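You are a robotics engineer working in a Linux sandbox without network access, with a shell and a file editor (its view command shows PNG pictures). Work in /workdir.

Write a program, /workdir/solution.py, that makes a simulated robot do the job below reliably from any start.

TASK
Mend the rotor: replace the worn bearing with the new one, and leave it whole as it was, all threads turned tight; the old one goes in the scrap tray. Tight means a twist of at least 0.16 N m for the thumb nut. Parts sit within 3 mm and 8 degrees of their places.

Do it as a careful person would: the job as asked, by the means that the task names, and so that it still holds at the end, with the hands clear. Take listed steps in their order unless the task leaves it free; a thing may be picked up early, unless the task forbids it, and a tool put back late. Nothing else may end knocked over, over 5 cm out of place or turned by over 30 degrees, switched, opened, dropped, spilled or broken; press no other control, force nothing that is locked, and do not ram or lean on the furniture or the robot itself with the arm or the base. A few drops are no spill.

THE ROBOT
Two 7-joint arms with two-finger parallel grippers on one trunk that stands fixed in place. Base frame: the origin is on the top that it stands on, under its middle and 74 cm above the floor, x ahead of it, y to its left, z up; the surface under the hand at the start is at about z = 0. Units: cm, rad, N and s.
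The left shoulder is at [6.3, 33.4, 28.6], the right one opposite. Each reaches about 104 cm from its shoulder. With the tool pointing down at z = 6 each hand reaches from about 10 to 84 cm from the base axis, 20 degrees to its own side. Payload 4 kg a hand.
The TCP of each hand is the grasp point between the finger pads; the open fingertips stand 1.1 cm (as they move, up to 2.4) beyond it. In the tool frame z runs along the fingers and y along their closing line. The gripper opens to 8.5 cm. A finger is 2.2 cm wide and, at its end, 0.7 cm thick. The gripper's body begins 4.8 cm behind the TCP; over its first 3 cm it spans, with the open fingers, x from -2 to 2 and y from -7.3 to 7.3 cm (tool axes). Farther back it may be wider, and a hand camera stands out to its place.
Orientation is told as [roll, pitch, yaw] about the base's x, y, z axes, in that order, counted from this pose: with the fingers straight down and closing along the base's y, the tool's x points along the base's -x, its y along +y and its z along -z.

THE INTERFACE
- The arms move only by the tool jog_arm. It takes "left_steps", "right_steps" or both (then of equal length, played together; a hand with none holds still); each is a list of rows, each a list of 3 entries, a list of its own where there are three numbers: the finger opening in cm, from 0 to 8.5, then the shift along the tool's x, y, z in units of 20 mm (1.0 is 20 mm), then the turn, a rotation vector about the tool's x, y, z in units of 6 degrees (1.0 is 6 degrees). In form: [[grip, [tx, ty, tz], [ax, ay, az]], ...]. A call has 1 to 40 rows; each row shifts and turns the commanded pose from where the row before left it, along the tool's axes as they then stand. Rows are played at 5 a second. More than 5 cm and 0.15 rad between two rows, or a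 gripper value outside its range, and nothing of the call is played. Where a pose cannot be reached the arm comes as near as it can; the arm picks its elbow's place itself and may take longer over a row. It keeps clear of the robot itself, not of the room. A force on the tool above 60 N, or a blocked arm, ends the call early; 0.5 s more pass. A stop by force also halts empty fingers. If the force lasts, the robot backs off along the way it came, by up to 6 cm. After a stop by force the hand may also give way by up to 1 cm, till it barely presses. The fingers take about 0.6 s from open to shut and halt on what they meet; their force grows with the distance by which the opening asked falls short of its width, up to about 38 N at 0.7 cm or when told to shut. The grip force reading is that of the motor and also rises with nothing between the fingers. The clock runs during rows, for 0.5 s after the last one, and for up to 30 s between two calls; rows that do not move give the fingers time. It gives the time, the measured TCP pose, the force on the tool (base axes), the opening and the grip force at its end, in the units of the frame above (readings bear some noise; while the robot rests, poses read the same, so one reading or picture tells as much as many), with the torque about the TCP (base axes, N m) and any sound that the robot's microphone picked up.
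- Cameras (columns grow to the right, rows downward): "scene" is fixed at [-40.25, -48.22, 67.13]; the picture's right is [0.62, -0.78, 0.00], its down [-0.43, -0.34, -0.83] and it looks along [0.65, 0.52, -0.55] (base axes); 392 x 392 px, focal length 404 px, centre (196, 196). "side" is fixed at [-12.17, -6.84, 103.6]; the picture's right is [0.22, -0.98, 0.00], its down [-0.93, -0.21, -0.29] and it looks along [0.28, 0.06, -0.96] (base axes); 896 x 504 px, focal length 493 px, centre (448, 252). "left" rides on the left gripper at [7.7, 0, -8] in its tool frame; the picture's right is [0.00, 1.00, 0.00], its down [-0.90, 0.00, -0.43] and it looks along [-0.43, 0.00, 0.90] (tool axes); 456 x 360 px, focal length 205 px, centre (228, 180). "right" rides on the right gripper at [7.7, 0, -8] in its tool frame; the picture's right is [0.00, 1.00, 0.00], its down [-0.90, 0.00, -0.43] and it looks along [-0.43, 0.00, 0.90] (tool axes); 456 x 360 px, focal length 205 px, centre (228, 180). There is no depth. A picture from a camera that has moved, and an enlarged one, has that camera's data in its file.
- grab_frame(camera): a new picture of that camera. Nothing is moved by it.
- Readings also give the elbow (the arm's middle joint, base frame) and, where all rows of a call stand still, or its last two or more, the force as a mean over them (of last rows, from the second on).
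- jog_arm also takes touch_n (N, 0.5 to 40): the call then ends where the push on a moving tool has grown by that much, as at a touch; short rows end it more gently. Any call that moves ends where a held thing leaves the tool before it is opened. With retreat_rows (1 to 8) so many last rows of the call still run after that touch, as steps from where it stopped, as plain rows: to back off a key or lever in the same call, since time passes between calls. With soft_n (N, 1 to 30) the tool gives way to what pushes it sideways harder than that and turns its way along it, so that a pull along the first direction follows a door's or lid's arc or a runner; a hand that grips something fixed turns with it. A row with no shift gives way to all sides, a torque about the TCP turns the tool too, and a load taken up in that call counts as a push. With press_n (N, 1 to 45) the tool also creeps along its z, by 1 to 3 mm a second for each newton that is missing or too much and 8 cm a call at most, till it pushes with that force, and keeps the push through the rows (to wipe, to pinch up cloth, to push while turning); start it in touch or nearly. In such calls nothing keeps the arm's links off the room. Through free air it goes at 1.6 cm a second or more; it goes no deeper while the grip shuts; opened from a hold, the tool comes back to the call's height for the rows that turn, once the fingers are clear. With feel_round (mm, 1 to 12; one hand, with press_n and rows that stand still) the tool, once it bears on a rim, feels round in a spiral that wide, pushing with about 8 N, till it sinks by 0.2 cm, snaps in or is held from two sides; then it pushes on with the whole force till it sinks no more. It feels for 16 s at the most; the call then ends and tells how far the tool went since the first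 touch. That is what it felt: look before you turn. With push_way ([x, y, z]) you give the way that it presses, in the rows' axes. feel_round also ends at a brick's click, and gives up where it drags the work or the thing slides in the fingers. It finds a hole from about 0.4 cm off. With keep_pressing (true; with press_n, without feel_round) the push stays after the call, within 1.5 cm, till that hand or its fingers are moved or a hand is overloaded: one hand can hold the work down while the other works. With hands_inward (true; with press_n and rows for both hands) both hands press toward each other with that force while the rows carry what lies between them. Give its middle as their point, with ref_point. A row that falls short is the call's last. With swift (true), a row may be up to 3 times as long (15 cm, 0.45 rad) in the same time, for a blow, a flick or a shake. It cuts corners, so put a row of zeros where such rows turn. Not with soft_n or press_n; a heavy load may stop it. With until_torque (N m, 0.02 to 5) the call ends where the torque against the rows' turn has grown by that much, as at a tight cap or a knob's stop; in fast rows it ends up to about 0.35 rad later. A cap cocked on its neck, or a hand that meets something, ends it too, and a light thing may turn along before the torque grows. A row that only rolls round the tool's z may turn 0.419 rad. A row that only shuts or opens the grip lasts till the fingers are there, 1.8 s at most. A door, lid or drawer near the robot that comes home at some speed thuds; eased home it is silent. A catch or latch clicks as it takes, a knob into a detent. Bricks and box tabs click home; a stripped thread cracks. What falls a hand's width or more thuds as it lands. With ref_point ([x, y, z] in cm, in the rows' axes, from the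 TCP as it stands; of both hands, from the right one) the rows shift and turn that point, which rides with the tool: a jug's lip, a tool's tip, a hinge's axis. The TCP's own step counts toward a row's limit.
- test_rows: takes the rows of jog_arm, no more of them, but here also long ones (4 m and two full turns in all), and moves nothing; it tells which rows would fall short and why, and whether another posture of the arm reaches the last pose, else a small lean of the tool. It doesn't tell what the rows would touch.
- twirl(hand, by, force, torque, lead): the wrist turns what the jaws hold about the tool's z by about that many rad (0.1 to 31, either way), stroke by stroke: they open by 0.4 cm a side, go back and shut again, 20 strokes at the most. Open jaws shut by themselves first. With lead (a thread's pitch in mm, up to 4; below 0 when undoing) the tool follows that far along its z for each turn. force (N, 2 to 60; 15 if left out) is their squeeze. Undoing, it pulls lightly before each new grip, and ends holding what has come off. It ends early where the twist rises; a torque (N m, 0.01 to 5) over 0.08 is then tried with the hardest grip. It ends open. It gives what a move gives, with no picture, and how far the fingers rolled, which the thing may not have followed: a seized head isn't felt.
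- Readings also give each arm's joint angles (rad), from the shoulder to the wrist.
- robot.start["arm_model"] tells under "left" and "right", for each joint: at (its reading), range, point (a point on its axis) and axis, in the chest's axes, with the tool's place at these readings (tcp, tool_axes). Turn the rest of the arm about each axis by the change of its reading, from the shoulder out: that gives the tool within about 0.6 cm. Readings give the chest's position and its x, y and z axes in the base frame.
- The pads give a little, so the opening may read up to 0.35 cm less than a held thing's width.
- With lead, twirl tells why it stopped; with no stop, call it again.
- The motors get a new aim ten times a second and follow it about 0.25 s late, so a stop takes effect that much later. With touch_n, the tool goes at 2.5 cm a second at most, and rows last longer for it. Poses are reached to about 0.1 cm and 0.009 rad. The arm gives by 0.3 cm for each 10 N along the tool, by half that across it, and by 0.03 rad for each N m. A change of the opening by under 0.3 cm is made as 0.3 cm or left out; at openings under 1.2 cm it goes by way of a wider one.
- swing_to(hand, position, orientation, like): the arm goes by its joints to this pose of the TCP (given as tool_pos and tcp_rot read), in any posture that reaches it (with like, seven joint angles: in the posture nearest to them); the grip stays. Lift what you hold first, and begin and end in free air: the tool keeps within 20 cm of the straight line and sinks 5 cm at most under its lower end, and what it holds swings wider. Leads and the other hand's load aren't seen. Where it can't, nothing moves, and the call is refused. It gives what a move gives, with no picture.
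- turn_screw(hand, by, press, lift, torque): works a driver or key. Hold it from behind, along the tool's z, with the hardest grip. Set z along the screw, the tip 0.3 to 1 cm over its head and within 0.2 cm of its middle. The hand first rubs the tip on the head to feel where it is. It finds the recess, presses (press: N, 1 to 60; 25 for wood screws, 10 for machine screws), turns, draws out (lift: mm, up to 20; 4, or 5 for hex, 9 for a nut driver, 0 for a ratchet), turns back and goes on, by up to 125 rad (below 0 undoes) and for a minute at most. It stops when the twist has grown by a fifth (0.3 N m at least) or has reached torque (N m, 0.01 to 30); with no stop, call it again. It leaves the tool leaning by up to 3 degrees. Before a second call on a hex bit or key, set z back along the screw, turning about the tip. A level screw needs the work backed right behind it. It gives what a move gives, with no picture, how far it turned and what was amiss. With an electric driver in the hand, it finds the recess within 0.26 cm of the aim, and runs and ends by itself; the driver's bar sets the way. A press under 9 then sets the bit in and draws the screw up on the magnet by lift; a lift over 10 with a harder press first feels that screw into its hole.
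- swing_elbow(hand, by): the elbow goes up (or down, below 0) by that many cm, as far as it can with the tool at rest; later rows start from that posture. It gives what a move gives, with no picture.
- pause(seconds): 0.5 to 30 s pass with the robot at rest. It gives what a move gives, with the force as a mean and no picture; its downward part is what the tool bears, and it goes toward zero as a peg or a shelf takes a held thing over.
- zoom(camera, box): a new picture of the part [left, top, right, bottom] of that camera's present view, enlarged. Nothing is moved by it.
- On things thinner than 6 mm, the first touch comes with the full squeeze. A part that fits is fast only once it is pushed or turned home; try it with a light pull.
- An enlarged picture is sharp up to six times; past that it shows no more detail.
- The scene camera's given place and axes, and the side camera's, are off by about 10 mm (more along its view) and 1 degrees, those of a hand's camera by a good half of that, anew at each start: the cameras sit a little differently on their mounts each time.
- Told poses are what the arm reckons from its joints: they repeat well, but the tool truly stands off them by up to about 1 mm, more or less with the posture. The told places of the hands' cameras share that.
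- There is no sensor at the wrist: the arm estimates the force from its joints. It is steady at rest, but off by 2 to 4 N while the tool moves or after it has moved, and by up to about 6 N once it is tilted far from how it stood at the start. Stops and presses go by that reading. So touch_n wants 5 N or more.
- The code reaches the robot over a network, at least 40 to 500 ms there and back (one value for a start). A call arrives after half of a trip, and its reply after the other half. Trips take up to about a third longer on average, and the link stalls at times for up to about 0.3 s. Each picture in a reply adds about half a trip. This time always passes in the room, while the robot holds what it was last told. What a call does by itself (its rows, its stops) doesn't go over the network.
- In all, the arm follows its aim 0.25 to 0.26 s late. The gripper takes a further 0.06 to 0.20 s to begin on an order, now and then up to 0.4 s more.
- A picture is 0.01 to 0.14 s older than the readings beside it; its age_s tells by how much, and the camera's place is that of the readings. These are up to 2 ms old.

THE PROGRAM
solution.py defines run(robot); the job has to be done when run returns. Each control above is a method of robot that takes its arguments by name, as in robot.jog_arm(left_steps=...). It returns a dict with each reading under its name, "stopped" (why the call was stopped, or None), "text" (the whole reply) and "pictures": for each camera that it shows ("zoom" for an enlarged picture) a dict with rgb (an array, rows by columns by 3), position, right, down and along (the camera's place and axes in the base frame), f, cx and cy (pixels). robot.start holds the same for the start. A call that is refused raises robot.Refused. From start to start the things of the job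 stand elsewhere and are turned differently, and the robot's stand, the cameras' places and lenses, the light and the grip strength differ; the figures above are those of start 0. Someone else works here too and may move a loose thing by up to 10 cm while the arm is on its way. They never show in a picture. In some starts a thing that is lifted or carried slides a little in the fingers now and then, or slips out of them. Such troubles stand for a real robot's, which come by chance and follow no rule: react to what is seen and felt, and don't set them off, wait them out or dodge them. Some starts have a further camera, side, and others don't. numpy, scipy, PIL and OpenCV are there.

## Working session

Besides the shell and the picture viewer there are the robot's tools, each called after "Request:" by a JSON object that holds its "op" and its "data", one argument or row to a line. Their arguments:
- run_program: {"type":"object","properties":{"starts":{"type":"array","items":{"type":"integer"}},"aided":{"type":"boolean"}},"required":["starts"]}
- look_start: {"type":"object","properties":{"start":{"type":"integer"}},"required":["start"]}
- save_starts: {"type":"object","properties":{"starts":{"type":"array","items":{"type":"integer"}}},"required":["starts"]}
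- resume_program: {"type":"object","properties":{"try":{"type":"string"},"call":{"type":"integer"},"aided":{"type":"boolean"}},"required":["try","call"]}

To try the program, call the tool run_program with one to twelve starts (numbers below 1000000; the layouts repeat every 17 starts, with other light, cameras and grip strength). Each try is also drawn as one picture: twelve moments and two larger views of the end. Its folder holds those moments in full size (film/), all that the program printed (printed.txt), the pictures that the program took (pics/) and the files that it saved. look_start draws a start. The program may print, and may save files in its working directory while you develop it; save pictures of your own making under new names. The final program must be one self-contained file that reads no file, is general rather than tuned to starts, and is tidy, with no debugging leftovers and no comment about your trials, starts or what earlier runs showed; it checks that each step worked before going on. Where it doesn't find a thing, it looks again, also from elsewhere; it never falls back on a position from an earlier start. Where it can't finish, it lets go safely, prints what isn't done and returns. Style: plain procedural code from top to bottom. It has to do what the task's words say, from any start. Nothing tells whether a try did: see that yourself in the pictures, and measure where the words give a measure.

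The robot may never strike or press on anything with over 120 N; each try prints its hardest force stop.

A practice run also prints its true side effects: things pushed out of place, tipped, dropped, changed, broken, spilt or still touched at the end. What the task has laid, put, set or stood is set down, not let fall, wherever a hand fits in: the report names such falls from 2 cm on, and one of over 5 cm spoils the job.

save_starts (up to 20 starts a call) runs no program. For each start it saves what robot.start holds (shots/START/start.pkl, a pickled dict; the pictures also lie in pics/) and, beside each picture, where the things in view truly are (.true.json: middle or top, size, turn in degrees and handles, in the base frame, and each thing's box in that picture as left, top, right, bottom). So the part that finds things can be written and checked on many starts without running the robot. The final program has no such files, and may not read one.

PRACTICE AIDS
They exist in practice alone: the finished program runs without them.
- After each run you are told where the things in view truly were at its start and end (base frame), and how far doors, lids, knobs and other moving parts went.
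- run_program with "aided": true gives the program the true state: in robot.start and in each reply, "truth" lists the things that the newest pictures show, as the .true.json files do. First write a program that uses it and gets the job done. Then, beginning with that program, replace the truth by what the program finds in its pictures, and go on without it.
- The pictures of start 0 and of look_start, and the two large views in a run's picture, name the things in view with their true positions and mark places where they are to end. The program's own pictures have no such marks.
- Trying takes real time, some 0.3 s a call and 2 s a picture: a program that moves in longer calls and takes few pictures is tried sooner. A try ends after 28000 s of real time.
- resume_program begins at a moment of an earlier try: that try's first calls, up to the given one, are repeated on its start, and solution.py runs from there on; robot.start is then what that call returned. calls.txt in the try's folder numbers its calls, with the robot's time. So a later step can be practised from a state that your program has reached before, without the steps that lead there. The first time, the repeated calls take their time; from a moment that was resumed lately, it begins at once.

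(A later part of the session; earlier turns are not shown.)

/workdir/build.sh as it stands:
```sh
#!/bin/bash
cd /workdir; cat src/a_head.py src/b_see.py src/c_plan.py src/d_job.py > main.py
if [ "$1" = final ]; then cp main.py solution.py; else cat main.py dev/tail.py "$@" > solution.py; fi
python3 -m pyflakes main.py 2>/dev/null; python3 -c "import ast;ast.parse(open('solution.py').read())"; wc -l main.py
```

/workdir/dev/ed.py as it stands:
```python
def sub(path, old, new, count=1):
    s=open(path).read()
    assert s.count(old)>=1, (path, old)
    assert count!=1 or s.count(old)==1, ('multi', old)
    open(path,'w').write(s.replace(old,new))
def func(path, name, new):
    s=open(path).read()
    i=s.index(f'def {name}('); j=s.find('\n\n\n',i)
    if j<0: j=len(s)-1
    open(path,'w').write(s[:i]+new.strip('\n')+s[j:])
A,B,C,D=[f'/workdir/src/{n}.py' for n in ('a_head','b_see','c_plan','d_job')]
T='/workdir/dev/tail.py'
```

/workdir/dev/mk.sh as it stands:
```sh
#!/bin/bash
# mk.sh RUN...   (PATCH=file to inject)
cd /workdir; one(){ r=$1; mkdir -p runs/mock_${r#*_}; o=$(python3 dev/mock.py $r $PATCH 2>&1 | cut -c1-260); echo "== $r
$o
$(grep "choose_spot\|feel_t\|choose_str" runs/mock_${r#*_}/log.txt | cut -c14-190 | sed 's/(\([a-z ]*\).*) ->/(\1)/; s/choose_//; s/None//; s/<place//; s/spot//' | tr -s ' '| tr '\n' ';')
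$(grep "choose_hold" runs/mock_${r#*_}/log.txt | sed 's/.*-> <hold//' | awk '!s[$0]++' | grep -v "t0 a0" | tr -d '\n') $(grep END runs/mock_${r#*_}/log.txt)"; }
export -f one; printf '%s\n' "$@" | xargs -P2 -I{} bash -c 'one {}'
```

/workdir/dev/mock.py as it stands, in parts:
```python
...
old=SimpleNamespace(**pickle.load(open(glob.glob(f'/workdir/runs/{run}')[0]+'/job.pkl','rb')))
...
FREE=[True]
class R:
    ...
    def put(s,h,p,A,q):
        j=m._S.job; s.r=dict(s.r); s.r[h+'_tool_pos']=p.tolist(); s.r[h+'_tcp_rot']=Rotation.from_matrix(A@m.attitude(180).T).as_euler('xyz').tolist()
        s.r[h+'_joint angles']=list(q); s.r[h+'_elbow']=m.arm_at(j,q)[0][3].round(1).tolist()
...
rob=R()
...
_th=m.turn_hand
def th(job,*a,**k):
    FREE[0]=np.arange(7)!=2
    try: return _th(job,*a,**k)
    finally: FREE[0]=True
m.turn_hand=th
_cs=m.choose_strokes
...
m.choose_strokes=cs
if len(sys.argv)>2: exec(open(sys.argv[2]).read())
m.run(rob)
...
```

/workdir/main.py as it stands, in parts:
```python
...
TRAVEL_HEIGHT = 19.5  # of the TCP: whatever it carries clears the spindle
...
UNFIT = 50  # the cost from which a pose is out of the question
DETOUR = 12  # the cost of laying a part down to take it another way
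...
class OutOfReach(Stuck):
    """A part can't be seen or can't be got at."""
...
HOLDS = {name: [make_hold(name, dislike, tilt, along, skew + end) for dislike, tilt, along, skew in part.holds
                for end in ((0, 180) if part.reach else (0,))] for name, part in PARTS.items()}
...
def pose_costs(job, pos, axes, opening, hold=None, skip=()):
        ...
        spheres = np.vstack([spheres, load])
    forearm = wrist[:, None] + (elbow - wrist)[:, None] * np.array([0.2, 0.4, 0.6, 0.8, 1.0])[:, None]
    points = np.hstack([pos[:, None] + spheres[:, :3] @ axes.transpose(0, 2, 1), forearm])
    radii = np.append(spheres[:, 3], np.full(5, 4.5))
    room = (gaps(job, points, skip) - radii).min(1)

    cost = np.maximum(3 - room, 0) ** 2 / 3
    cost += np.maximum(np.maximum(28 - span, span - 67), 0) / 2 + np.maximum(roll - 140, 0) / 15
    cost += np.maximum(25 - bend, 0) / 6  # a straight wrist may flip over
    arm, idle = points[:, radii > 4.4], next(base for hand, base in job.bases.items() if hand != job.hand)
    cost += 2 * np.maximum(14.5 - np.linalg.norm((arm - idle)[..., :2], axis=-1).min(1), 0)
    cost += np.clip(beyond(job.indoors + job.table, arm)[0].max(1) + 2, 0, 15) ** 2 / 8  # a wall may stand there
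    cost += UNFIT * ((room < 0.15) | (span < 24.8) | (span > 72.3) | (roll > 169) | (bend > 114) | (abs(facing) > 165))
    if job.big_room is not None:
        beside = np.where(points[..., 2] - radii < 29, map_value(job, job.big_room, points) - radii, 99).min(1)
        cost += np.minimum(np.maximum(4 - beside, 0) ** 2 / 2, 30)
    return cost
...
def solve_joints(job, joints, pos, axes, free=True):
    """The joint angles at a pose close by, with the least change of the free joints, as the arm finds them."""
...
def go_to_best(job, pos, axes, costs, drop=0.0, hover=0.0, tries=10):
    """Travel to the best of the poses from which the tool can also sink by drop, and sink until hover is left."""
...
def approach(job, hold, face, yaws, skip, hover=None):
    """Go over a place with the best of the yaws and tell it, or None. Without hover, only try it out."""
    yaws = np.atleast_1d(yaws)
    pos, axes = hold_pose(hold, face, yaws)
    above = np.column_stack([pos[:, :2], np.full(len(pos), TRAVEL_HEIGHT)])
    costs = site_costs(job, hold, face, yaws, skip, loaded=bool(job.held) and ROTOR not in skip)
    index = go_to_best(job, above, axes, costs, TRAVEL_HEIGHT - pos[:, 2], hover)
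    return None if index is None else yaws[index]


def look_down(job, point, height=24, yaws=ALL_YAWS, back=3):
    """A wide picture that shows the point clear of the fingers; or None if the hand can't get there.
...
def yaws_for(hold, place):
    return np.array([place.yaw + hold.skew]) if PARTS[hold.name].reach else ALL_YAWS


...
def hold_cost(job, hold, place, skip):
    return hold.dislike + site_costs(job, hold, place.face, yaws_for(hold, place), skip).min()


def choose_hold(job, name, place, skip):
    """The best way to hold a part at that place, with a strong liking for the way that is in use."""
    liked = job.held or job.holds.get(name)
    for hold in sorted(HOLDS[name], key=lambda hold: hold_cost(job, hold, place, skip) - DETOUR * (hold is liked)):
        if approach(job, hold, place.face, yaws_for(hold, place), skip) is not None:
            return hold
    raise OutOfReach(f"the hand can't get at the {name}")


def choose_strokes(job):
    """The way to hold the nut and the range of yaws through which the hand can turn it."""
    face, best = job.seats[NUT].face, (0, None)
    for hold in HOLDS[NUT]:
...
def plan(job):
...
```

```bash
cd /workdir; python3 - <<'E'
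import sys; sys.path.insert(0,'/workdir/dev')
from ed import *
sub(C,"np.maximum(25 - bend, 0) / 6  # a straight wrist may flip over","np.maximum(25 - bend, 0) / 4  # a straight wrist makes the elbow swing out")
sub(C,"""    index = go_to_best(job, above, axes, costs, TRAVEL_HEIGHT - pos[:, 2], hover)
    return None if index is None else yaws[index]
""","""    index = go_to_best(job, above, axes, costs, TRAVEL_HEIGHT - pos[:, 2], hover)
    if index is None and hover is not None and costs.min() < UNFIT and look_down(job, face, 28):
        index = go_to_best(job, above, axes, costs, TRAVEL_HEIGHT - pos[:, 2], hover)
    return None if index is None else yaws[index]
""")
sub(C,'''    """Go over a place with the best of the yaws and tell it, or None. Without hover, only try it out."""''','''    """Go over a place, in two legs if need be, and tell the yaw chosen, or None. Without hover, only try it out."""''')
func(D,'choose_hold','''def choose_hold(job, name, place, skip):
    """The best way to hold a part at that place, with a strong liking for the way that is in use."""
    liked = job.held or job.holds.get(name)
    holds = sorted(HOLDS[name], key=lambda hold: hold_cost(job, hold, place, skip) - DETOUR * (hold is liked))
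    for from_close_by in (False, True):
        if from_close_by:
            look_down(job, place.face, 28)
        for hold in holds:
            if approach(job, hold, place.face, yaws_for(hold, place), skip) is not None:
                return hold
    raise OutOfReach(f"the hand can't get at the {name}")
''')
M='/workdir/dev/mock.py'
sub(M,"""    FREE[0]=np.arange(7)!=2
    try: return _th(job,*a,**k)
    finally: FREE[0]=True
""","""    keep=dict(vars(stat)); y=_th(job,*a,**k)
    if n%17==3:
        vars(stat).update(keep); q=np.array([2.0,0.6,0.7,1.95,-2.6,0.3,2.2] if y>-100 else [1.1,0.95,-0.2,1.1,-0.5,1.35,2.05])
        for _ in range(3): q=m.solve_joints(job,q,job.pos,job.axes)
        rob.put(job.hand,job.pos,job.axes,q); job.reply=rob.r
    return y
""")
sub(M,"if len(sys.argv)>2:","""_hc=m.hand_cost
m.hand_cost=lambda job,hand: _hc(job,hand)-1000*(hand==old.hand)
_pl=m.plan
def pl(job):
    _pl(job); os.system('cp job.pkl plan.pkl')
m.plan=pl
if len(sys.argv)>2:""")
E
./build.sh; export OMP_NUM_THREADS=1; ls runs | grep 014;  time dev/mk.sh 015_start3 015_start20 015_start12 015_start10 015_start16 015_start2 015_start4 015_start8 015_start11 015_start13 015_start14 015_start15 014_start0 014_start1 014_start5 014_start6 014_start7 014_start9 2>&1 | grep -v "^The rotor"; grep -h hand_cost runs/mock_start1[35]/log.txt runs/015_start1[35]/log.txt
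```

```text
1416 main.py
014_start0
014_start1
014_start12
014_start13
014_start16
014_start2
014_start3
014_start4
014_start5
014_start6
014_start7
014_start9
== 015_start3
Stopped: there is no room to lay down the wash arm.
Not done: take off the wash arm; put the worn bearing in the scrap tray; fit the new bearing; fit the wash arm; fit the spacer; fit the slide ring; fit the rinse arm; start the thumb nut; tighten the thumb nut; check the rotor.
The wash arm stays in the hand.
{'out': ((6.2), 68, [[18.0, 33.0], [25.0, 18.0]]), 'swings': 19, 'flip': (326), 'limit': 1, 'stray': 18, 'swdev': (3.7), 'rej': 24, 'n': 641}
 strokes() <hold thumb nut t-40 a0 s0> [-185.57 -95.57]; feel_table() ; feel_table() True ; (wash arm) [18.48 15.08 2.6 ] 60.0>; feel_table() ; feel_table() ; feel_table() True ; (rinse arm) [ 42.48 -36.92 2. ] 105.0>; (thumb nut) [ 30.48 -16.92 1.7 ] 0.0>; feel_table() ; (slide ring) [ 24.48 -20.92 0.8 ] 0.0>; feel_table() ; (spacer) [18.48 1.08 2. ] 0.0>; (rinse arm) [ 38.48 -36.92 2. ] 90.0>;
 wash arm t-18 a3.6 s0>  rinse arm t-30 a0 s202>  slide ring t-40 a0 s0>  spacer t-40 a0 s0>  worn bearing t-40 a0 s0>  new bearing t-40 a0 s0>  rinse arm t-40 a0 s202>   327.6 #284  END real 14 cpu 14
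== 015_start20
Stopped: there is no room to lay down the wash arm.
Not done: take off the wash arm; put the worn bearing in the scrap tray; fit the new bearing; fit the wash arm; fit the spacer; fit the slide ring; fit the rinse arm; start the thumb nut; tighten the thumb nut; check the rotor.
The wash arm stays in the hand.
{'out': ((5.4), 302, [[20.0, 29.0], [17.0, 10.0]]), 'swings': 18, 'flip': (375), 'limit': 0, 'stray': 13, 'swdev': (3.7), 'rej': 56, 'n': 893}
 strokes() <hold thumb nut t-40 a0 s0> [-185.69 -95.69]; feel_table() True ; (wash arm) [-13.64 -14.92 2.6 ] 195.0>; feel_table() False ; (rinse arm) [ 2.36 15.08 2. ] 165.0>; feel_table() ; (thumb nut) [ 26.36 -20.92 1.7 ] 0.0>; feel_table() ; feel_table() False ; (slide ring) [18.36 1.08 0.8 ] 0.0>; feel_table() ; feel_table() ; feel_table() False ; feel_table() ; feel_table() ; feel_table() False ; feel_table() ; feel_table() ; feel_table() ; feel_table() ; feel_table() ; feel_table() False ; feel_table() ; feel_table() True ; (spacer) [ 40.36 -36.92 2. ] 0.0>; (rinse arm) [16.36 15.08 2. ] 225.0>;
 wash arm t-18 a3.6 s0>  rinse arm t-30 a0 s202>  slide ring t-40 a0 s0>  spacer t-40 a0 s0>  worn bearing t-40 a0 s0>  new bearing t-40 a0 s0>  rinse arm t-40 a0 s202>  wash arm t15 a-3.6 s180>   402.8 #412  END real 25 cpu 24
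== 015_start12
{'out': ((11.2), 399, [[5.0, -45.0], [2.0, -19.0]]), 'swings': 17, 'flip': (0), 'limit': 0, 'stray': 9, 'swdev': (1.8), 'rej': 0, 'n': 1849}
 strokes() <hold thumb nut t0 a0 s0> [ 92.89 252.89]; (wash arm) [23.46 15.81 2.6 ] 30.0>; feel_table() True ; (rinse arm) [-8.54 19.81 2. ] 255.0>; (thumb nut) [21.46 23.81 1.7 ] 0.0>; feel_table() True ; (slide ring) [-24.54 -6.19 0.8 ] 0.0>; (spacer) [-20.54 -12.19 2. ] 0.0>; (wash arm) [23.46 15.81 2.6 ] 30.0>; (new bearing) [15.46 19.81 1.2 ] 0.0>;
 wash arm t0 a3.8 s0>  worn bearing t-30 a0 s0>  new bearing t-30 a0 s0>  wash arm t0 a-3.8 s180>   514.4 #466  END real 20 cpu 20
== 015_start10
{'out': ((7.0), 75, [[11.0, -24.0], [33.0, -13.0]]), 'swings': 9, 'flip': (0), 'limit': 0, 'stray': 9, 'swdev': (1.1), 'rej': 0, 'n': 1866}
 strokes() <hold thumb nut t0 a0 s0> [-25.62 194.38]; (wash arm) [23.72 12.94 2.6 ] 135.0>; feel_table() False ; feel_table() False ; feel_table() True ; (rinse arm) [ 29.72 -11.06 2. ] 330.0>; (thumb nut) [29.72 -3.06 1.7 ] 0.0>; feel_table() True ; (slide ring) [31.72 18.94 0.8 ] 0.0>; (spacer) [25.72 18.94 2. ] 0.0>;
 wash arm t0 a-3.8 s0>  worn bearing t-30 a0 s0>  new bearing t-30 a0 s0>   461.7 #396  END real 14 cpu 14
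== 015_start16
{'out': ((0.9), 313, [[-1.0, 3.0], [-8.0, -27.0]]), 'swings': 6, 'flip': (0), 'limit': 0, 'stray': 13, 'swdev': (1.3), 'rej': 0, 'n': 1997}
 strokes() <hold thumb nut t0 a0 s0> [-193.67 26.33]; feel_table() False ; feel_table() False ; feel_table() False ; feel_table() False ; feel_table() True ; (wash arm) [22.22 12.96 2.6 ] 120.0>; feel_table() True ; (rinse arm) [ 20.22 -15.04 2. ] 255.0>; (thumb nut) [20.22 2.96 1.7 ] 0.0>; feel_table() True ; (slide ring) [ -7.78 -21.04 0.8 ] 0.0>; feel_table() True ; (spacer) [ -7.78 -27.04 2. ] 0.0>;
 wash arm t0 a-3.8 s180>  worn bearing t-30 a0 s0>  new bearing t-30 a0 s0>   497.7 #433  END real 15 cpu 15
== 015_start2
{'out': ((4.1), 296, [[32.0, -19.0], [30.0, -8.0]]), 'swings': 3, 'flip': (0), 'limit': 0, 'stray': 11, 'swdev': (1.0), 'rej': 0, 'n': 1821}
 strokes() <hold thumb nut t0 a0 s0> [-27.59 192.41]; (wash arm) [ 1.75 17.05 2.6 ] 150.0>; feel_table() True ; (rinse arm) [27.75 -0.95 2. ] 255.0>; (thumb nut) [23.75 9.05 1.7 ] 0.0>; feel_table() ; feel_table() True ; (slide ring) [ 31.75 -12.95 0.8 ] 0.0>; feel_table() ; (spacer) [31.75 -4.95 2. ] 0.0>;
 wash arm t0 a3.8 s180>  worn bearing t-30 a0 s0>  new bearing t-30 a0 s0>   435.0 #377  END real 13 cpu 13
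== 015_start4
{'out': ((3.2), 295, [[6.0, 36.0], [4.0, 11.0]]), 'swings': 12, 'flip': (0), 'limit': 0, 'stray': 15, 'swdev': (2.0), 'rej': 0, 'n': 1829}
 strokes() <hold thumb nut t0 a0 s0> [-194.39 25.61]; feel_table() True ; (wash arm) [25.75 3. 2.6 ] 75.0>; feel_table() True ; (rinse arm) [ 29.75 -15. 2. ] 255.0>; (thumb nut) [ 19.75 -25. 1.7 ] 0.0>; (slide ring) [ 23.75 -17. 0.8 ] 0.0>; (spacer) [17.75 5. 2. ] 0.0>;
 wash arm t0 a-3.8 s180>  worn bearing t-30 a0 s0>  new bearing t-30 a0 s0>   454.2 #380  END real 14 cpu 14
== 015_start8
{'out': ((5.1), 290, [[5.0, 38.0], [5.0, 14.0]]), 'swings': 12, 'flip': (0), 'limit': 0, 'stray': 12, 'swdev': (1.5), 'rej': 12, 'n': 1897}
 strokes() <hold thumb nut t0 a0 s0> [-194.27 25.73]; feel_table() True ; (wash arm) [27.82 0.96 2.6 ] 240.0>; feel_table() True ; (rinse arm) [ 29.82 -17.04 2. ] 60.0>; (thumb nut) [29.82 -7.04 1.7 ] 0.0>; feel_table() True ; (slide ring) [ 37.82 -21.04 0.8 ] 0.0>; (spacer) [ 31.82 -25.04 2. ] 0.0>;
 wash arm t0 a-3.8 s0>  worn bearing t-30 a0 s0>  new bearing t-30 a0 s0>   472.8 #405  END real 14 cpu 14
== 015_start11
{'out': ((9.1), 325, [[-1.0, 39.0], [-1.0, 14.0]]), 'swings': 14, 'flip': (0), 'limit': 0, 'stray': 12, 'swdev': (2.4), 'rej': 0, 'n': 2050}
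 strokes() <hold thumb nut t0 a0 s0> [-194.33 25.67]; (wash arm) [25.76 1.05 2.6 ] 75.0>; feel_table() False ; feel_table() True ; (rinse arm) [ 25.76 -26.95 2. ] 150.0>; feel_table() False ; (thumb nut) [ 1.76 -16.95 1.7 ] 0.0>; feel_table() True ; (slide ring) [ -4.24 -12.95 0.8 ] 0.0>; (spacer) [ 19.76 -28.95 2. ] 0.0>;
 wash arm t0 a-3.8 s0>  worn bearing t-30 a0 s0>  new bearing t-30 a0 s0>   511.2 #406  END real 15 cpu 15
== 015_start13
{'out': ((2.4), 52, [[6.0, 40.0], [14.0, 15.0]]), 'swings': 10, 'flip': (0), 'limit': 0, 'stray': 8, 'swdev': (1.3), 'rej': 4, 'n': 1911}
 strokes() <hold thumb nut t0 a0 s0> [-193.3 26.7]; feel_table() True ; (wash arm) [27.88 -4.12 2.6 ] 105.0>; feel_table() True ; (rinse arm) [ 23.88 -28.12 2. ] 165.0>; (thumb nut) [ 1.88 -18.12 1.7 ] 0.0>; feel_table() ; (slide ring) [ 23.88 -14.12 0.8 ] 0.0>; feel_table() ; (spacer) [29.88 13.88 2. ] 0.0>;
 wash arm t0 a4.8 s180>  worn bearing t-30 a0 s0>  new bearing t-30 a0 s0>   468.1 #389  END real 14 cpu 14
== 015_start14
{'out': ((3.8), 41, [[7.0, 36.0], [5.0, 11.0]]), 'swings': 9, 'flip': (0), 'limit': 0, 'stray': 11, 'swdev': (1.9), 'rej': 1, 'n': 1821}
 strokes() <hold thumb nut t0 a0 s0> [-194.23 25.77]; feel_table() True ; (wash arm) [25.81 3.09 2.6 ] 315.0>; feel_table() True ; (rinse arm) [ 29.81 -16.91 2. ] 300.0>; (thumb nut) [ 23.81 -22.91 1.7 ] 0.0>; (slide ring) [ 1.81 -18.91 0.8 ] 0.0>; (spacer) [ 31.81 -10.91 2. ] 0.0>;
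 wash arm t0 a-3.8 s0>  worn bearing t-30 a0 s0>  new bearing t-30 a0 s0>   446.2 #378  END real 12 cpu 12
== 015_start15
{'out': ((4.6), 331, [[20.0, 9.0], [29.0, -17.0]]), 'swings': 7, 'flip': (0), 'limit': 0, 'stray': 10, 'swdev': (1.8), 'rej': 2, 'n': 1961}
 strokes() <hold thumb nut t0 a0 s0> [-192.14 27.86]; feel_table() True ; (wash arm) [27.87 3.07 2.6 ] 75.0>; (rinse arm) [ 3.87 -16.93 2. ] 15.0>; feel_table() True ; (thumb nut) [ 31.87 -10.93 1.7 ] 0.0>; (slide ring) [ 25.87 -16.93 0.8 ] 0.0>; feel_table() ; (spacer) [ -0.13 -10.93 2. ] 0.0>;
 wash arm t0 a3.8 s0>  worn bearing t-30 a0 s0>  new bearing t-30 a0 s0>   473.1 #382  END real 13 cpu 13
== 014_start0
{'out': ((7.5), 305, [[4.0, 40.0], [26.0, 23.0]]), 'swings': 8, 'flip': (0), 'limit': 0, 'stray': 9, 'swdev': (1.3), 'rej': 0, 'n': 1878}
 strokes() <hold thumb nut t0 a0 s0> [-194.33 25.67]; feel_table() True ; (wash arm) [25.78 1.01 2.6 ] 75.0>; feel_table() True ; (rinse arm) [ 27.78 -20.99 2. ] 255.0>; (thumb nut) [ 19.78 -24.99 1.7 ] 0.0>; feel_table() ; feel_table() True ; (slide ring) [ 33.78 -26.99 0.8 ] 0.0>; (spacer) [ -0.22 -12.99 2. ] 0.0>;
 wash arm t0 a-3.8 s180>  worn bearing t-30 a0 s0>  new bearing t-30 a0 s0>   460.6 #391  END real 13 cpu 14
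== 014_start1
{'out': ((7.2), 93, [[14.0, -1.0], [27.0, 27.0]]), 'swings': 6, 'flip': (0), 'limit': 0, 'stray': 9, 'swdev': (0.8), 'rej': 6, 'n': 1835}
 strokes() <hold thumb nut t0 a0 s0> [-27.69 192.31]; feel_table() True ; (wash arm) [27.77 2.92 2.6 ] 90.0>; feel_table() False ; feel_table() False ; (rinse arm) [ 1.77 18.92 2. ] 30.0>; (thumb nut) [19.77 2.92 1.7 ] 0.0>; feel_table() True ; (slide ring) [21.77 22.92 0.8 ] 0.0>; (spacer) [21.77 16.92 2. ] 0.0>;
 wash arm t0 a3.8 s0>  worn bearing t-30 a0 s0>  new bearing t-30 a0 s0>   453.6 #400  END real 14 cpu 14
== 014_start5
{'out': ((7.2), 83, [[0.0, 6.0], [-8.0, -22.0]]), 'swings': 11, 'flip': (0), 'limit': 0, 'stray': 14, 'swdev': (1.9), 'rej': 0, 'n': 1860}
 strokes() <hold thumb nut t0 a0 s0> [-194.2 25.8]; (wash arm) [ 21.87 -25.06 2.6 ] 75.0>; (rinse arm) [25.87 0.94 2. ] 60.0>; (thumb nut) [ -0.13 -13.06 1.7 ] 0.0>; feel_table() False ; feel_table() False ; (slide ring) [21.87 6.94 0.8 ] 0.0>; (spacer) [ 1.87 -19.06 2. ] 0.0>;
 wash arm t0 a-3.8 s180>  worn bearing t-30 a0 s0>  new bearing t-30 a0 s0>   460.3 #382  END real 12 cpu 11
== 014_start6
{'out': ((4.6), 296, [[20.0, -26.0], [23.0, -4.0]]), 'swings': 6, 'flip': (0), 'limit': 0, 'stray': 11, 'swdev': (1.3), 'rej': 0, 'n': 1872}
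 strokes() <hold thumb nut t0 a0 s0> [-32.01 187.99]; feel_table() False ; feel_table() False ; feel_table() True ; (wash arm) [25.16 22.05 2.6 ] 105.0>; feel_table() ; feel_table() ; feel_table() ; feel_table() True ; (rinse arm) [27.16 -3.95 2. ] 225.0>; (thumb nut) [ 1.16 18.05 1.7 ] 0.0>; feel_table() ; feel_table() True ; (slide ring) [-8.84 26.05 0.8 ] 0.0>; (spacer) [-4.84 20.05 2. ] 0.0>;
 wash arm t0 a3.8 s0>  worn bearing t-30 a0 s0>  new bearing t-30 a0 s0>   464.2 #417  END real 12 cpu 12
== 014_start7
{'out': ((4.5), 42, [[4.0, -38.0], [26.0, -21.0]]), 'swings': 11, 'flip': (0), 'limit': 1, 'stray': 9, 'swdev': (1.8), 'rej': 0, 'n': 1947}
 strokes() <hold thumb nut t0 a0 s0> [-25.79 194.21]; (wash arm) [23.83 10.96 2.6 ] 330.0>; feel_table() False ; feel_table() True ; (rinse arm) [27.83 -7.04 2. ] 300.0>; feel_table() True ; (thumb nut) [31.83 16.96 1.7 ] 0.0>; feel_table() True ; (slide ring) [37.83 22.96 0.8 ] 0.0>; (spacer) [31.83 -1.04 2. ] 0.0>;
 wash arm t0 a-3.8 s0>  worn bearing t-30 a0 s0>  new bearing t-30 a0 s0>   484.7 #404  END real 14 cpu 13
== 014_start9
With the left hand there is no room to lay down the spacer.
Traceback (most recent call last):
  File "/workdir/solution.py", line 1495, in run
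    try: _run(_Robot(robot))
         ~~~~^^^^^^^^^^^^^^^
  File "/workdir/solution.py", line 1410, in run
    action(job, *details)
    ~~~~~~^^^^^^^^^^^^^^^
  File "/workdir/solution.py", line 1377, in get_ready
    survey(job)
    ~~~~~~^^^^^
  File "/workdir/solution.py", line 1449, in g
    if not enter or extra or r is not None: _log(('  end ' + name if enter else txt), '->', _short(r), extra(job, r, *a) if extra else '')
                                                                                                       ~~~~~^^^^^^^^^^^^
  File "/workdir/solution.py", line 1462, in <lambda>
    _wrap('survey', True, lambda j, r: f"S={j.spindle} {_true(NUT)} fault={j.mount_fault[j.hand]*[1,1,1,100,100,100]} rinse {j.seats[RINSE].yaw} {_true(RINSE)} wash {j.seats[WASH].yaw} {_true(WASH)}" + _dump(j))
                                                                           ~~~~~~~~~~~~~^^^^^^^^
KeyError: 'right'

{'out': ((11.3), 150, [[0.0, -43.0], [24.0, -30.0]]), 'swings': 3, 'flip': (0), 'limit': 0, 'stray': 9, 'swdev': (0.4), 'rej': 0, 'n': 549}
 strokes() <hold thumb nut t0 a0 s0> [-184.37 35.63]; feel_table() False ; feel_table() False ; feel_table() True ; (wash arm) [ 25.21 -25.95 2.6 ] 60.0>; feel_table() False ; feel_table() False ; feel_table() False ; feel_table() False ; feel_table() True ; (rinse arm) [27.21 -7.95 2. ] 60.0>; (thumb nut) [ 17.21 -23.95 1.7 ] 0.0>; (slide ring) [ 11.21 -19.95 0.8 ] 0.0>; feel_table() ; feel_table() ;
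 wash arm t0 a3.8 s180>  worn bearing t-30 a0 s0>  new bearing t-30 a0 s0>   188.2 #203  END real 10 cpu 9
   0.0 #0    hand_cost(left) -> 46.25 
   0.0 #0    hand_cost(right) -> 45.71 
   0.0 #0    hand_cost(left) -> 50.00 
   0.0 #0    hand_cost(right) -> 46.57 
   0.0 #0    hand_cost(left) -> 42.38 
   0.0 #0    hand_cost(right) -> 44.76 
   0.0 #0    hand_cost(left) -> 47.75 
   0.0 #0    hand_cost(right) -> 48.21 
real	2m18.221s
user	4m16.286s
sys	0m5.298s
```

```bash
cd /workdir; ls; wc -l src/*.py; cat src/a_head.py
```

```text
build.sh
dev
main.py
mont.py
pics
runs
shots
solution.py
src
start0
summ.py
  131 src/a_head.py
  237 src/b_see.py
  397 src/c_plan.py
  651 src/d_job.py
 1416 total
"""Mend the spray rotor: take it apart, swap the worn bearing for the new one and build it up again.

One hand does the work while the other arm stands tall out of the way. Lengths are in cm, angles in degrees.
A part's place is the middle of its top face. The hand's yaw is the direction in which its camera stands out,
and its tilt is how far it leans that way.
"""
from contextlib import suppress
from types import SimpleNamespace

import cv2
import numpy as np
from scipy import ndimage, optimize, signal, spatial
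from scipy.spatial.transform import Rotation, Slerp

NUT, RINSE, RING, SPACER, WASH = "thumb nut", "rinse arm", "slide ring", "spacer", "wash arm"
WORN, NEW, TRAY, ROTOR = "worn bearing", "new bearing", "scrap tray", "rotor"
STACK = [NUT, RINSE, RING, SPACER, WASH]

# Ways to hold a part: (dislike, tilt of the hand, how far the hub is from the pads toward the camera,
# yaw of the hand against a spray arm).
ROUND_HOLDS = [(0, 0, 0, 0), (2, -30, 0, 0), (3, -40, 0, 0)]
RINSE_HOLDS = [(0, 0, 0, 0), (1.5, 0, 0, 22), (1.5, 0, 0, -22), (2, -30, 0, 0), (3, -30, 0, 22), (3, -30, 0, -22),
               (4, -40, 0, 22), (4, -40, 0, -22), (5, -30, 3.5, 0), (6, -40, 3.5, 0)]
WASH_HOLDS = [(0, 0, 3.8, 0), (1.5, 0, 4.8, 0), (2, 0, -3.8, 0), (1, -18, 3.6, 0), (3, 15, -3.6, 0), (3, -30, 0, 0),
              (4, -40, 0, 0), (5, -25, 3.4, 0), (7, -40, 3.6, 0)]

# top: height of the top face on the spindle; rims: radii of the two edges on that face; bite: how far below it
# the fingertips go; reach and girth: half the length and width of a spray arm.
PARTS = {
    name: SimpleNamespace(top=top, height=height, radius=radius, rims=np.array(rims), bite=bite, reach=reach,
                          girth=girth, colour=colour, holds=holds)
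    for name, top, height, radius, rims, bite, reach, girth, colour, holds in [
        (NUT, 13.9, 1.7, 1.7, (1.65, 0.6), 1.4, 0, 0, "green", ROUND_HOLDS),
        (RINSE, 12.1, 2.0, 1.7, (1.67, 0.92), 1.55, 13.5, 0.7, None, RINSE_HOLDS),
        (RING, 10.1, 0.8, 2.0, (1.97, 0.89), 0.68, 0, 0, None, ROUND_HOLDS),
        (SPACER, 9.3, 2.0, 1.35, (1.31, 0.9), 1.4, 0, 0, None, ROUND_HOLDS),
        (WASH, 7.3, 2.6, 2.4, (2.35, 0.92), 2.15, 15.8, 1.65, None, WASH_HOLDS),
        (WORN, 4.7, 1.2, 2.1, (2.08, 0.9), 1.08, 0, 0, "brown", ROUND_HOLDS),
        (NEW, 4.7, 1.2, 2.1, (2.08, 0.9), 1.08, 0, 0, "blue", ROUND_HOLDS)]}
SPINDLE_TOP = 13.9
ROTOR_SHAPE = [(4.5, 0.5), (3, 3.5), (0.8, SPINDLE_TOP)]  # radius and height of foot, housing and spindle
PITCH = 0.15
TRAY_HALF, TRAY_FLOOR, TRAY_RIM = np.array([6.0, 4.5]), 0.4, 2.6
HUES = {"green": (110, 170), "blue": (200, 245), "red": (-18, 14), "brown": (14, 48)}

TRAVEL_HEIGHT = 19.5  # of the TCP: whatever it carries clears the spindle
FINGER_GAP = 1.3  # how much wider than a part the fingers open
UPPER_ARM, FOREARM, HAND_LENGTH, SHOULDER_HEIGHT = 42.1, 31.4, 30.95, 28.6
MAST_FOOT, MAST_HEAD = np.array([0.0, 0.0, 10.0]), np.array([-19.0, 0.0, 84.0])
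MAST_BAR = np.array([[-9.3, 0, 9.5], [4.3, 0, 9.5]])
MAP_HALF, MAP_STEP = 60, 0.5
ALL_YAWS = np.arange(0.0, 360, 15)
UNFIT = 50  # the cost from which a pose is out of the question
DETOUR = 12  # the cost of laying a part down to take it another way
UP = np.array([0.0, 0.0, 1.0])


class Stuck(Exception):
    """The job cannot go on."""


class OutOfReach(Stuck):
    """A part can't be seen or can't be got at."""


class Slipped(Exception):
    """The held part has left the fingers."""


# ---------------------------------------------------------------- geometry

def heading(yaw):
    """The level unit vector(s) of that yaw."""
    angle = np.radians(yaw)
    return np.stack([np.cos(angle), np.sin(angle), np.zeros_like(angle)], -1)


def azimuth(vector):
    return np.degrees(np.arctan2(vector[..., 1], vector[..., 0]))


def wrapped(angle, period=360):
    return (angle + period / 2) % period - period / 2


def attitude(yaw, tilt=0):
    """The tool's axes, as the columns of a matrix, for one or many yaws and tilts."""
    yaw, tilt = np.broadcast_arrays(yaw, np.radians(tilt))
    ahead, cos, sin = heading(yaw), np.cos(tilt)[..., None], np.sin(tilt)[..., None]
    return np.stack([ahead * cos - UP * sin, heading(yaw - 90), -ahead * sin - UP * cos], -1)


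def yaw_and_tilt(axes):
    yaw = azimuth(axes[:, 1]) + 90
    return yaw, np.degrees(np.arctan2(-axes[:, 2] @ heading(yaw), -axes[2, 2]))


def at_height(point, height):
    return np.array([point[0], point[1], height], float)


def fingertip(opening):
    """How far the fingertips stand beyond the TCP."""
    return 5.715 * np.sqrt(1 - (opening / 11.43 - 0.103) ** 2) - 3.285


def make_hold(name, dislike, tilt, along, skew):
    """A way to hold a part, with the part's place in the tool frame."""
    part = PARTS[name]
    width = 2 * (part.girth if along else part.radius)
    axes, sine = attitude(0, tilt), np.sin(np.radians(tilt))
    tcp = np.array([-sine, 0, 1.1 * abs(sine) - part.bite]) - fingertip(width) * axes[:, 2]
    return SimpleNamespace(name=name, dislike=dislike, tilt=tilt, along=along, skew=skew, width=width,
                           offset=axes.T @ (np.array([along, 0, 0]) - tcp))


HOLDS = {name: [make_hold(name, dislike, tilt, along, skew + end) for dislike, tilt, along, skew in part.holds
                for end in ((0, 180) if part.reach else (0,))] for name, part in PARTS.items()}


def hold_pose(hold, face, yaw):
    """The pose(s) of the tool that put the held part's top face there."""
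    axes = attitude(yaw, hold.tilt)
    return face - axes @ hold.offset, axes


def supposing(job, **changes):
    """The job as it would stand with these changes."""
    return SimpleNamespace(**{**vars(job), **changes})
```

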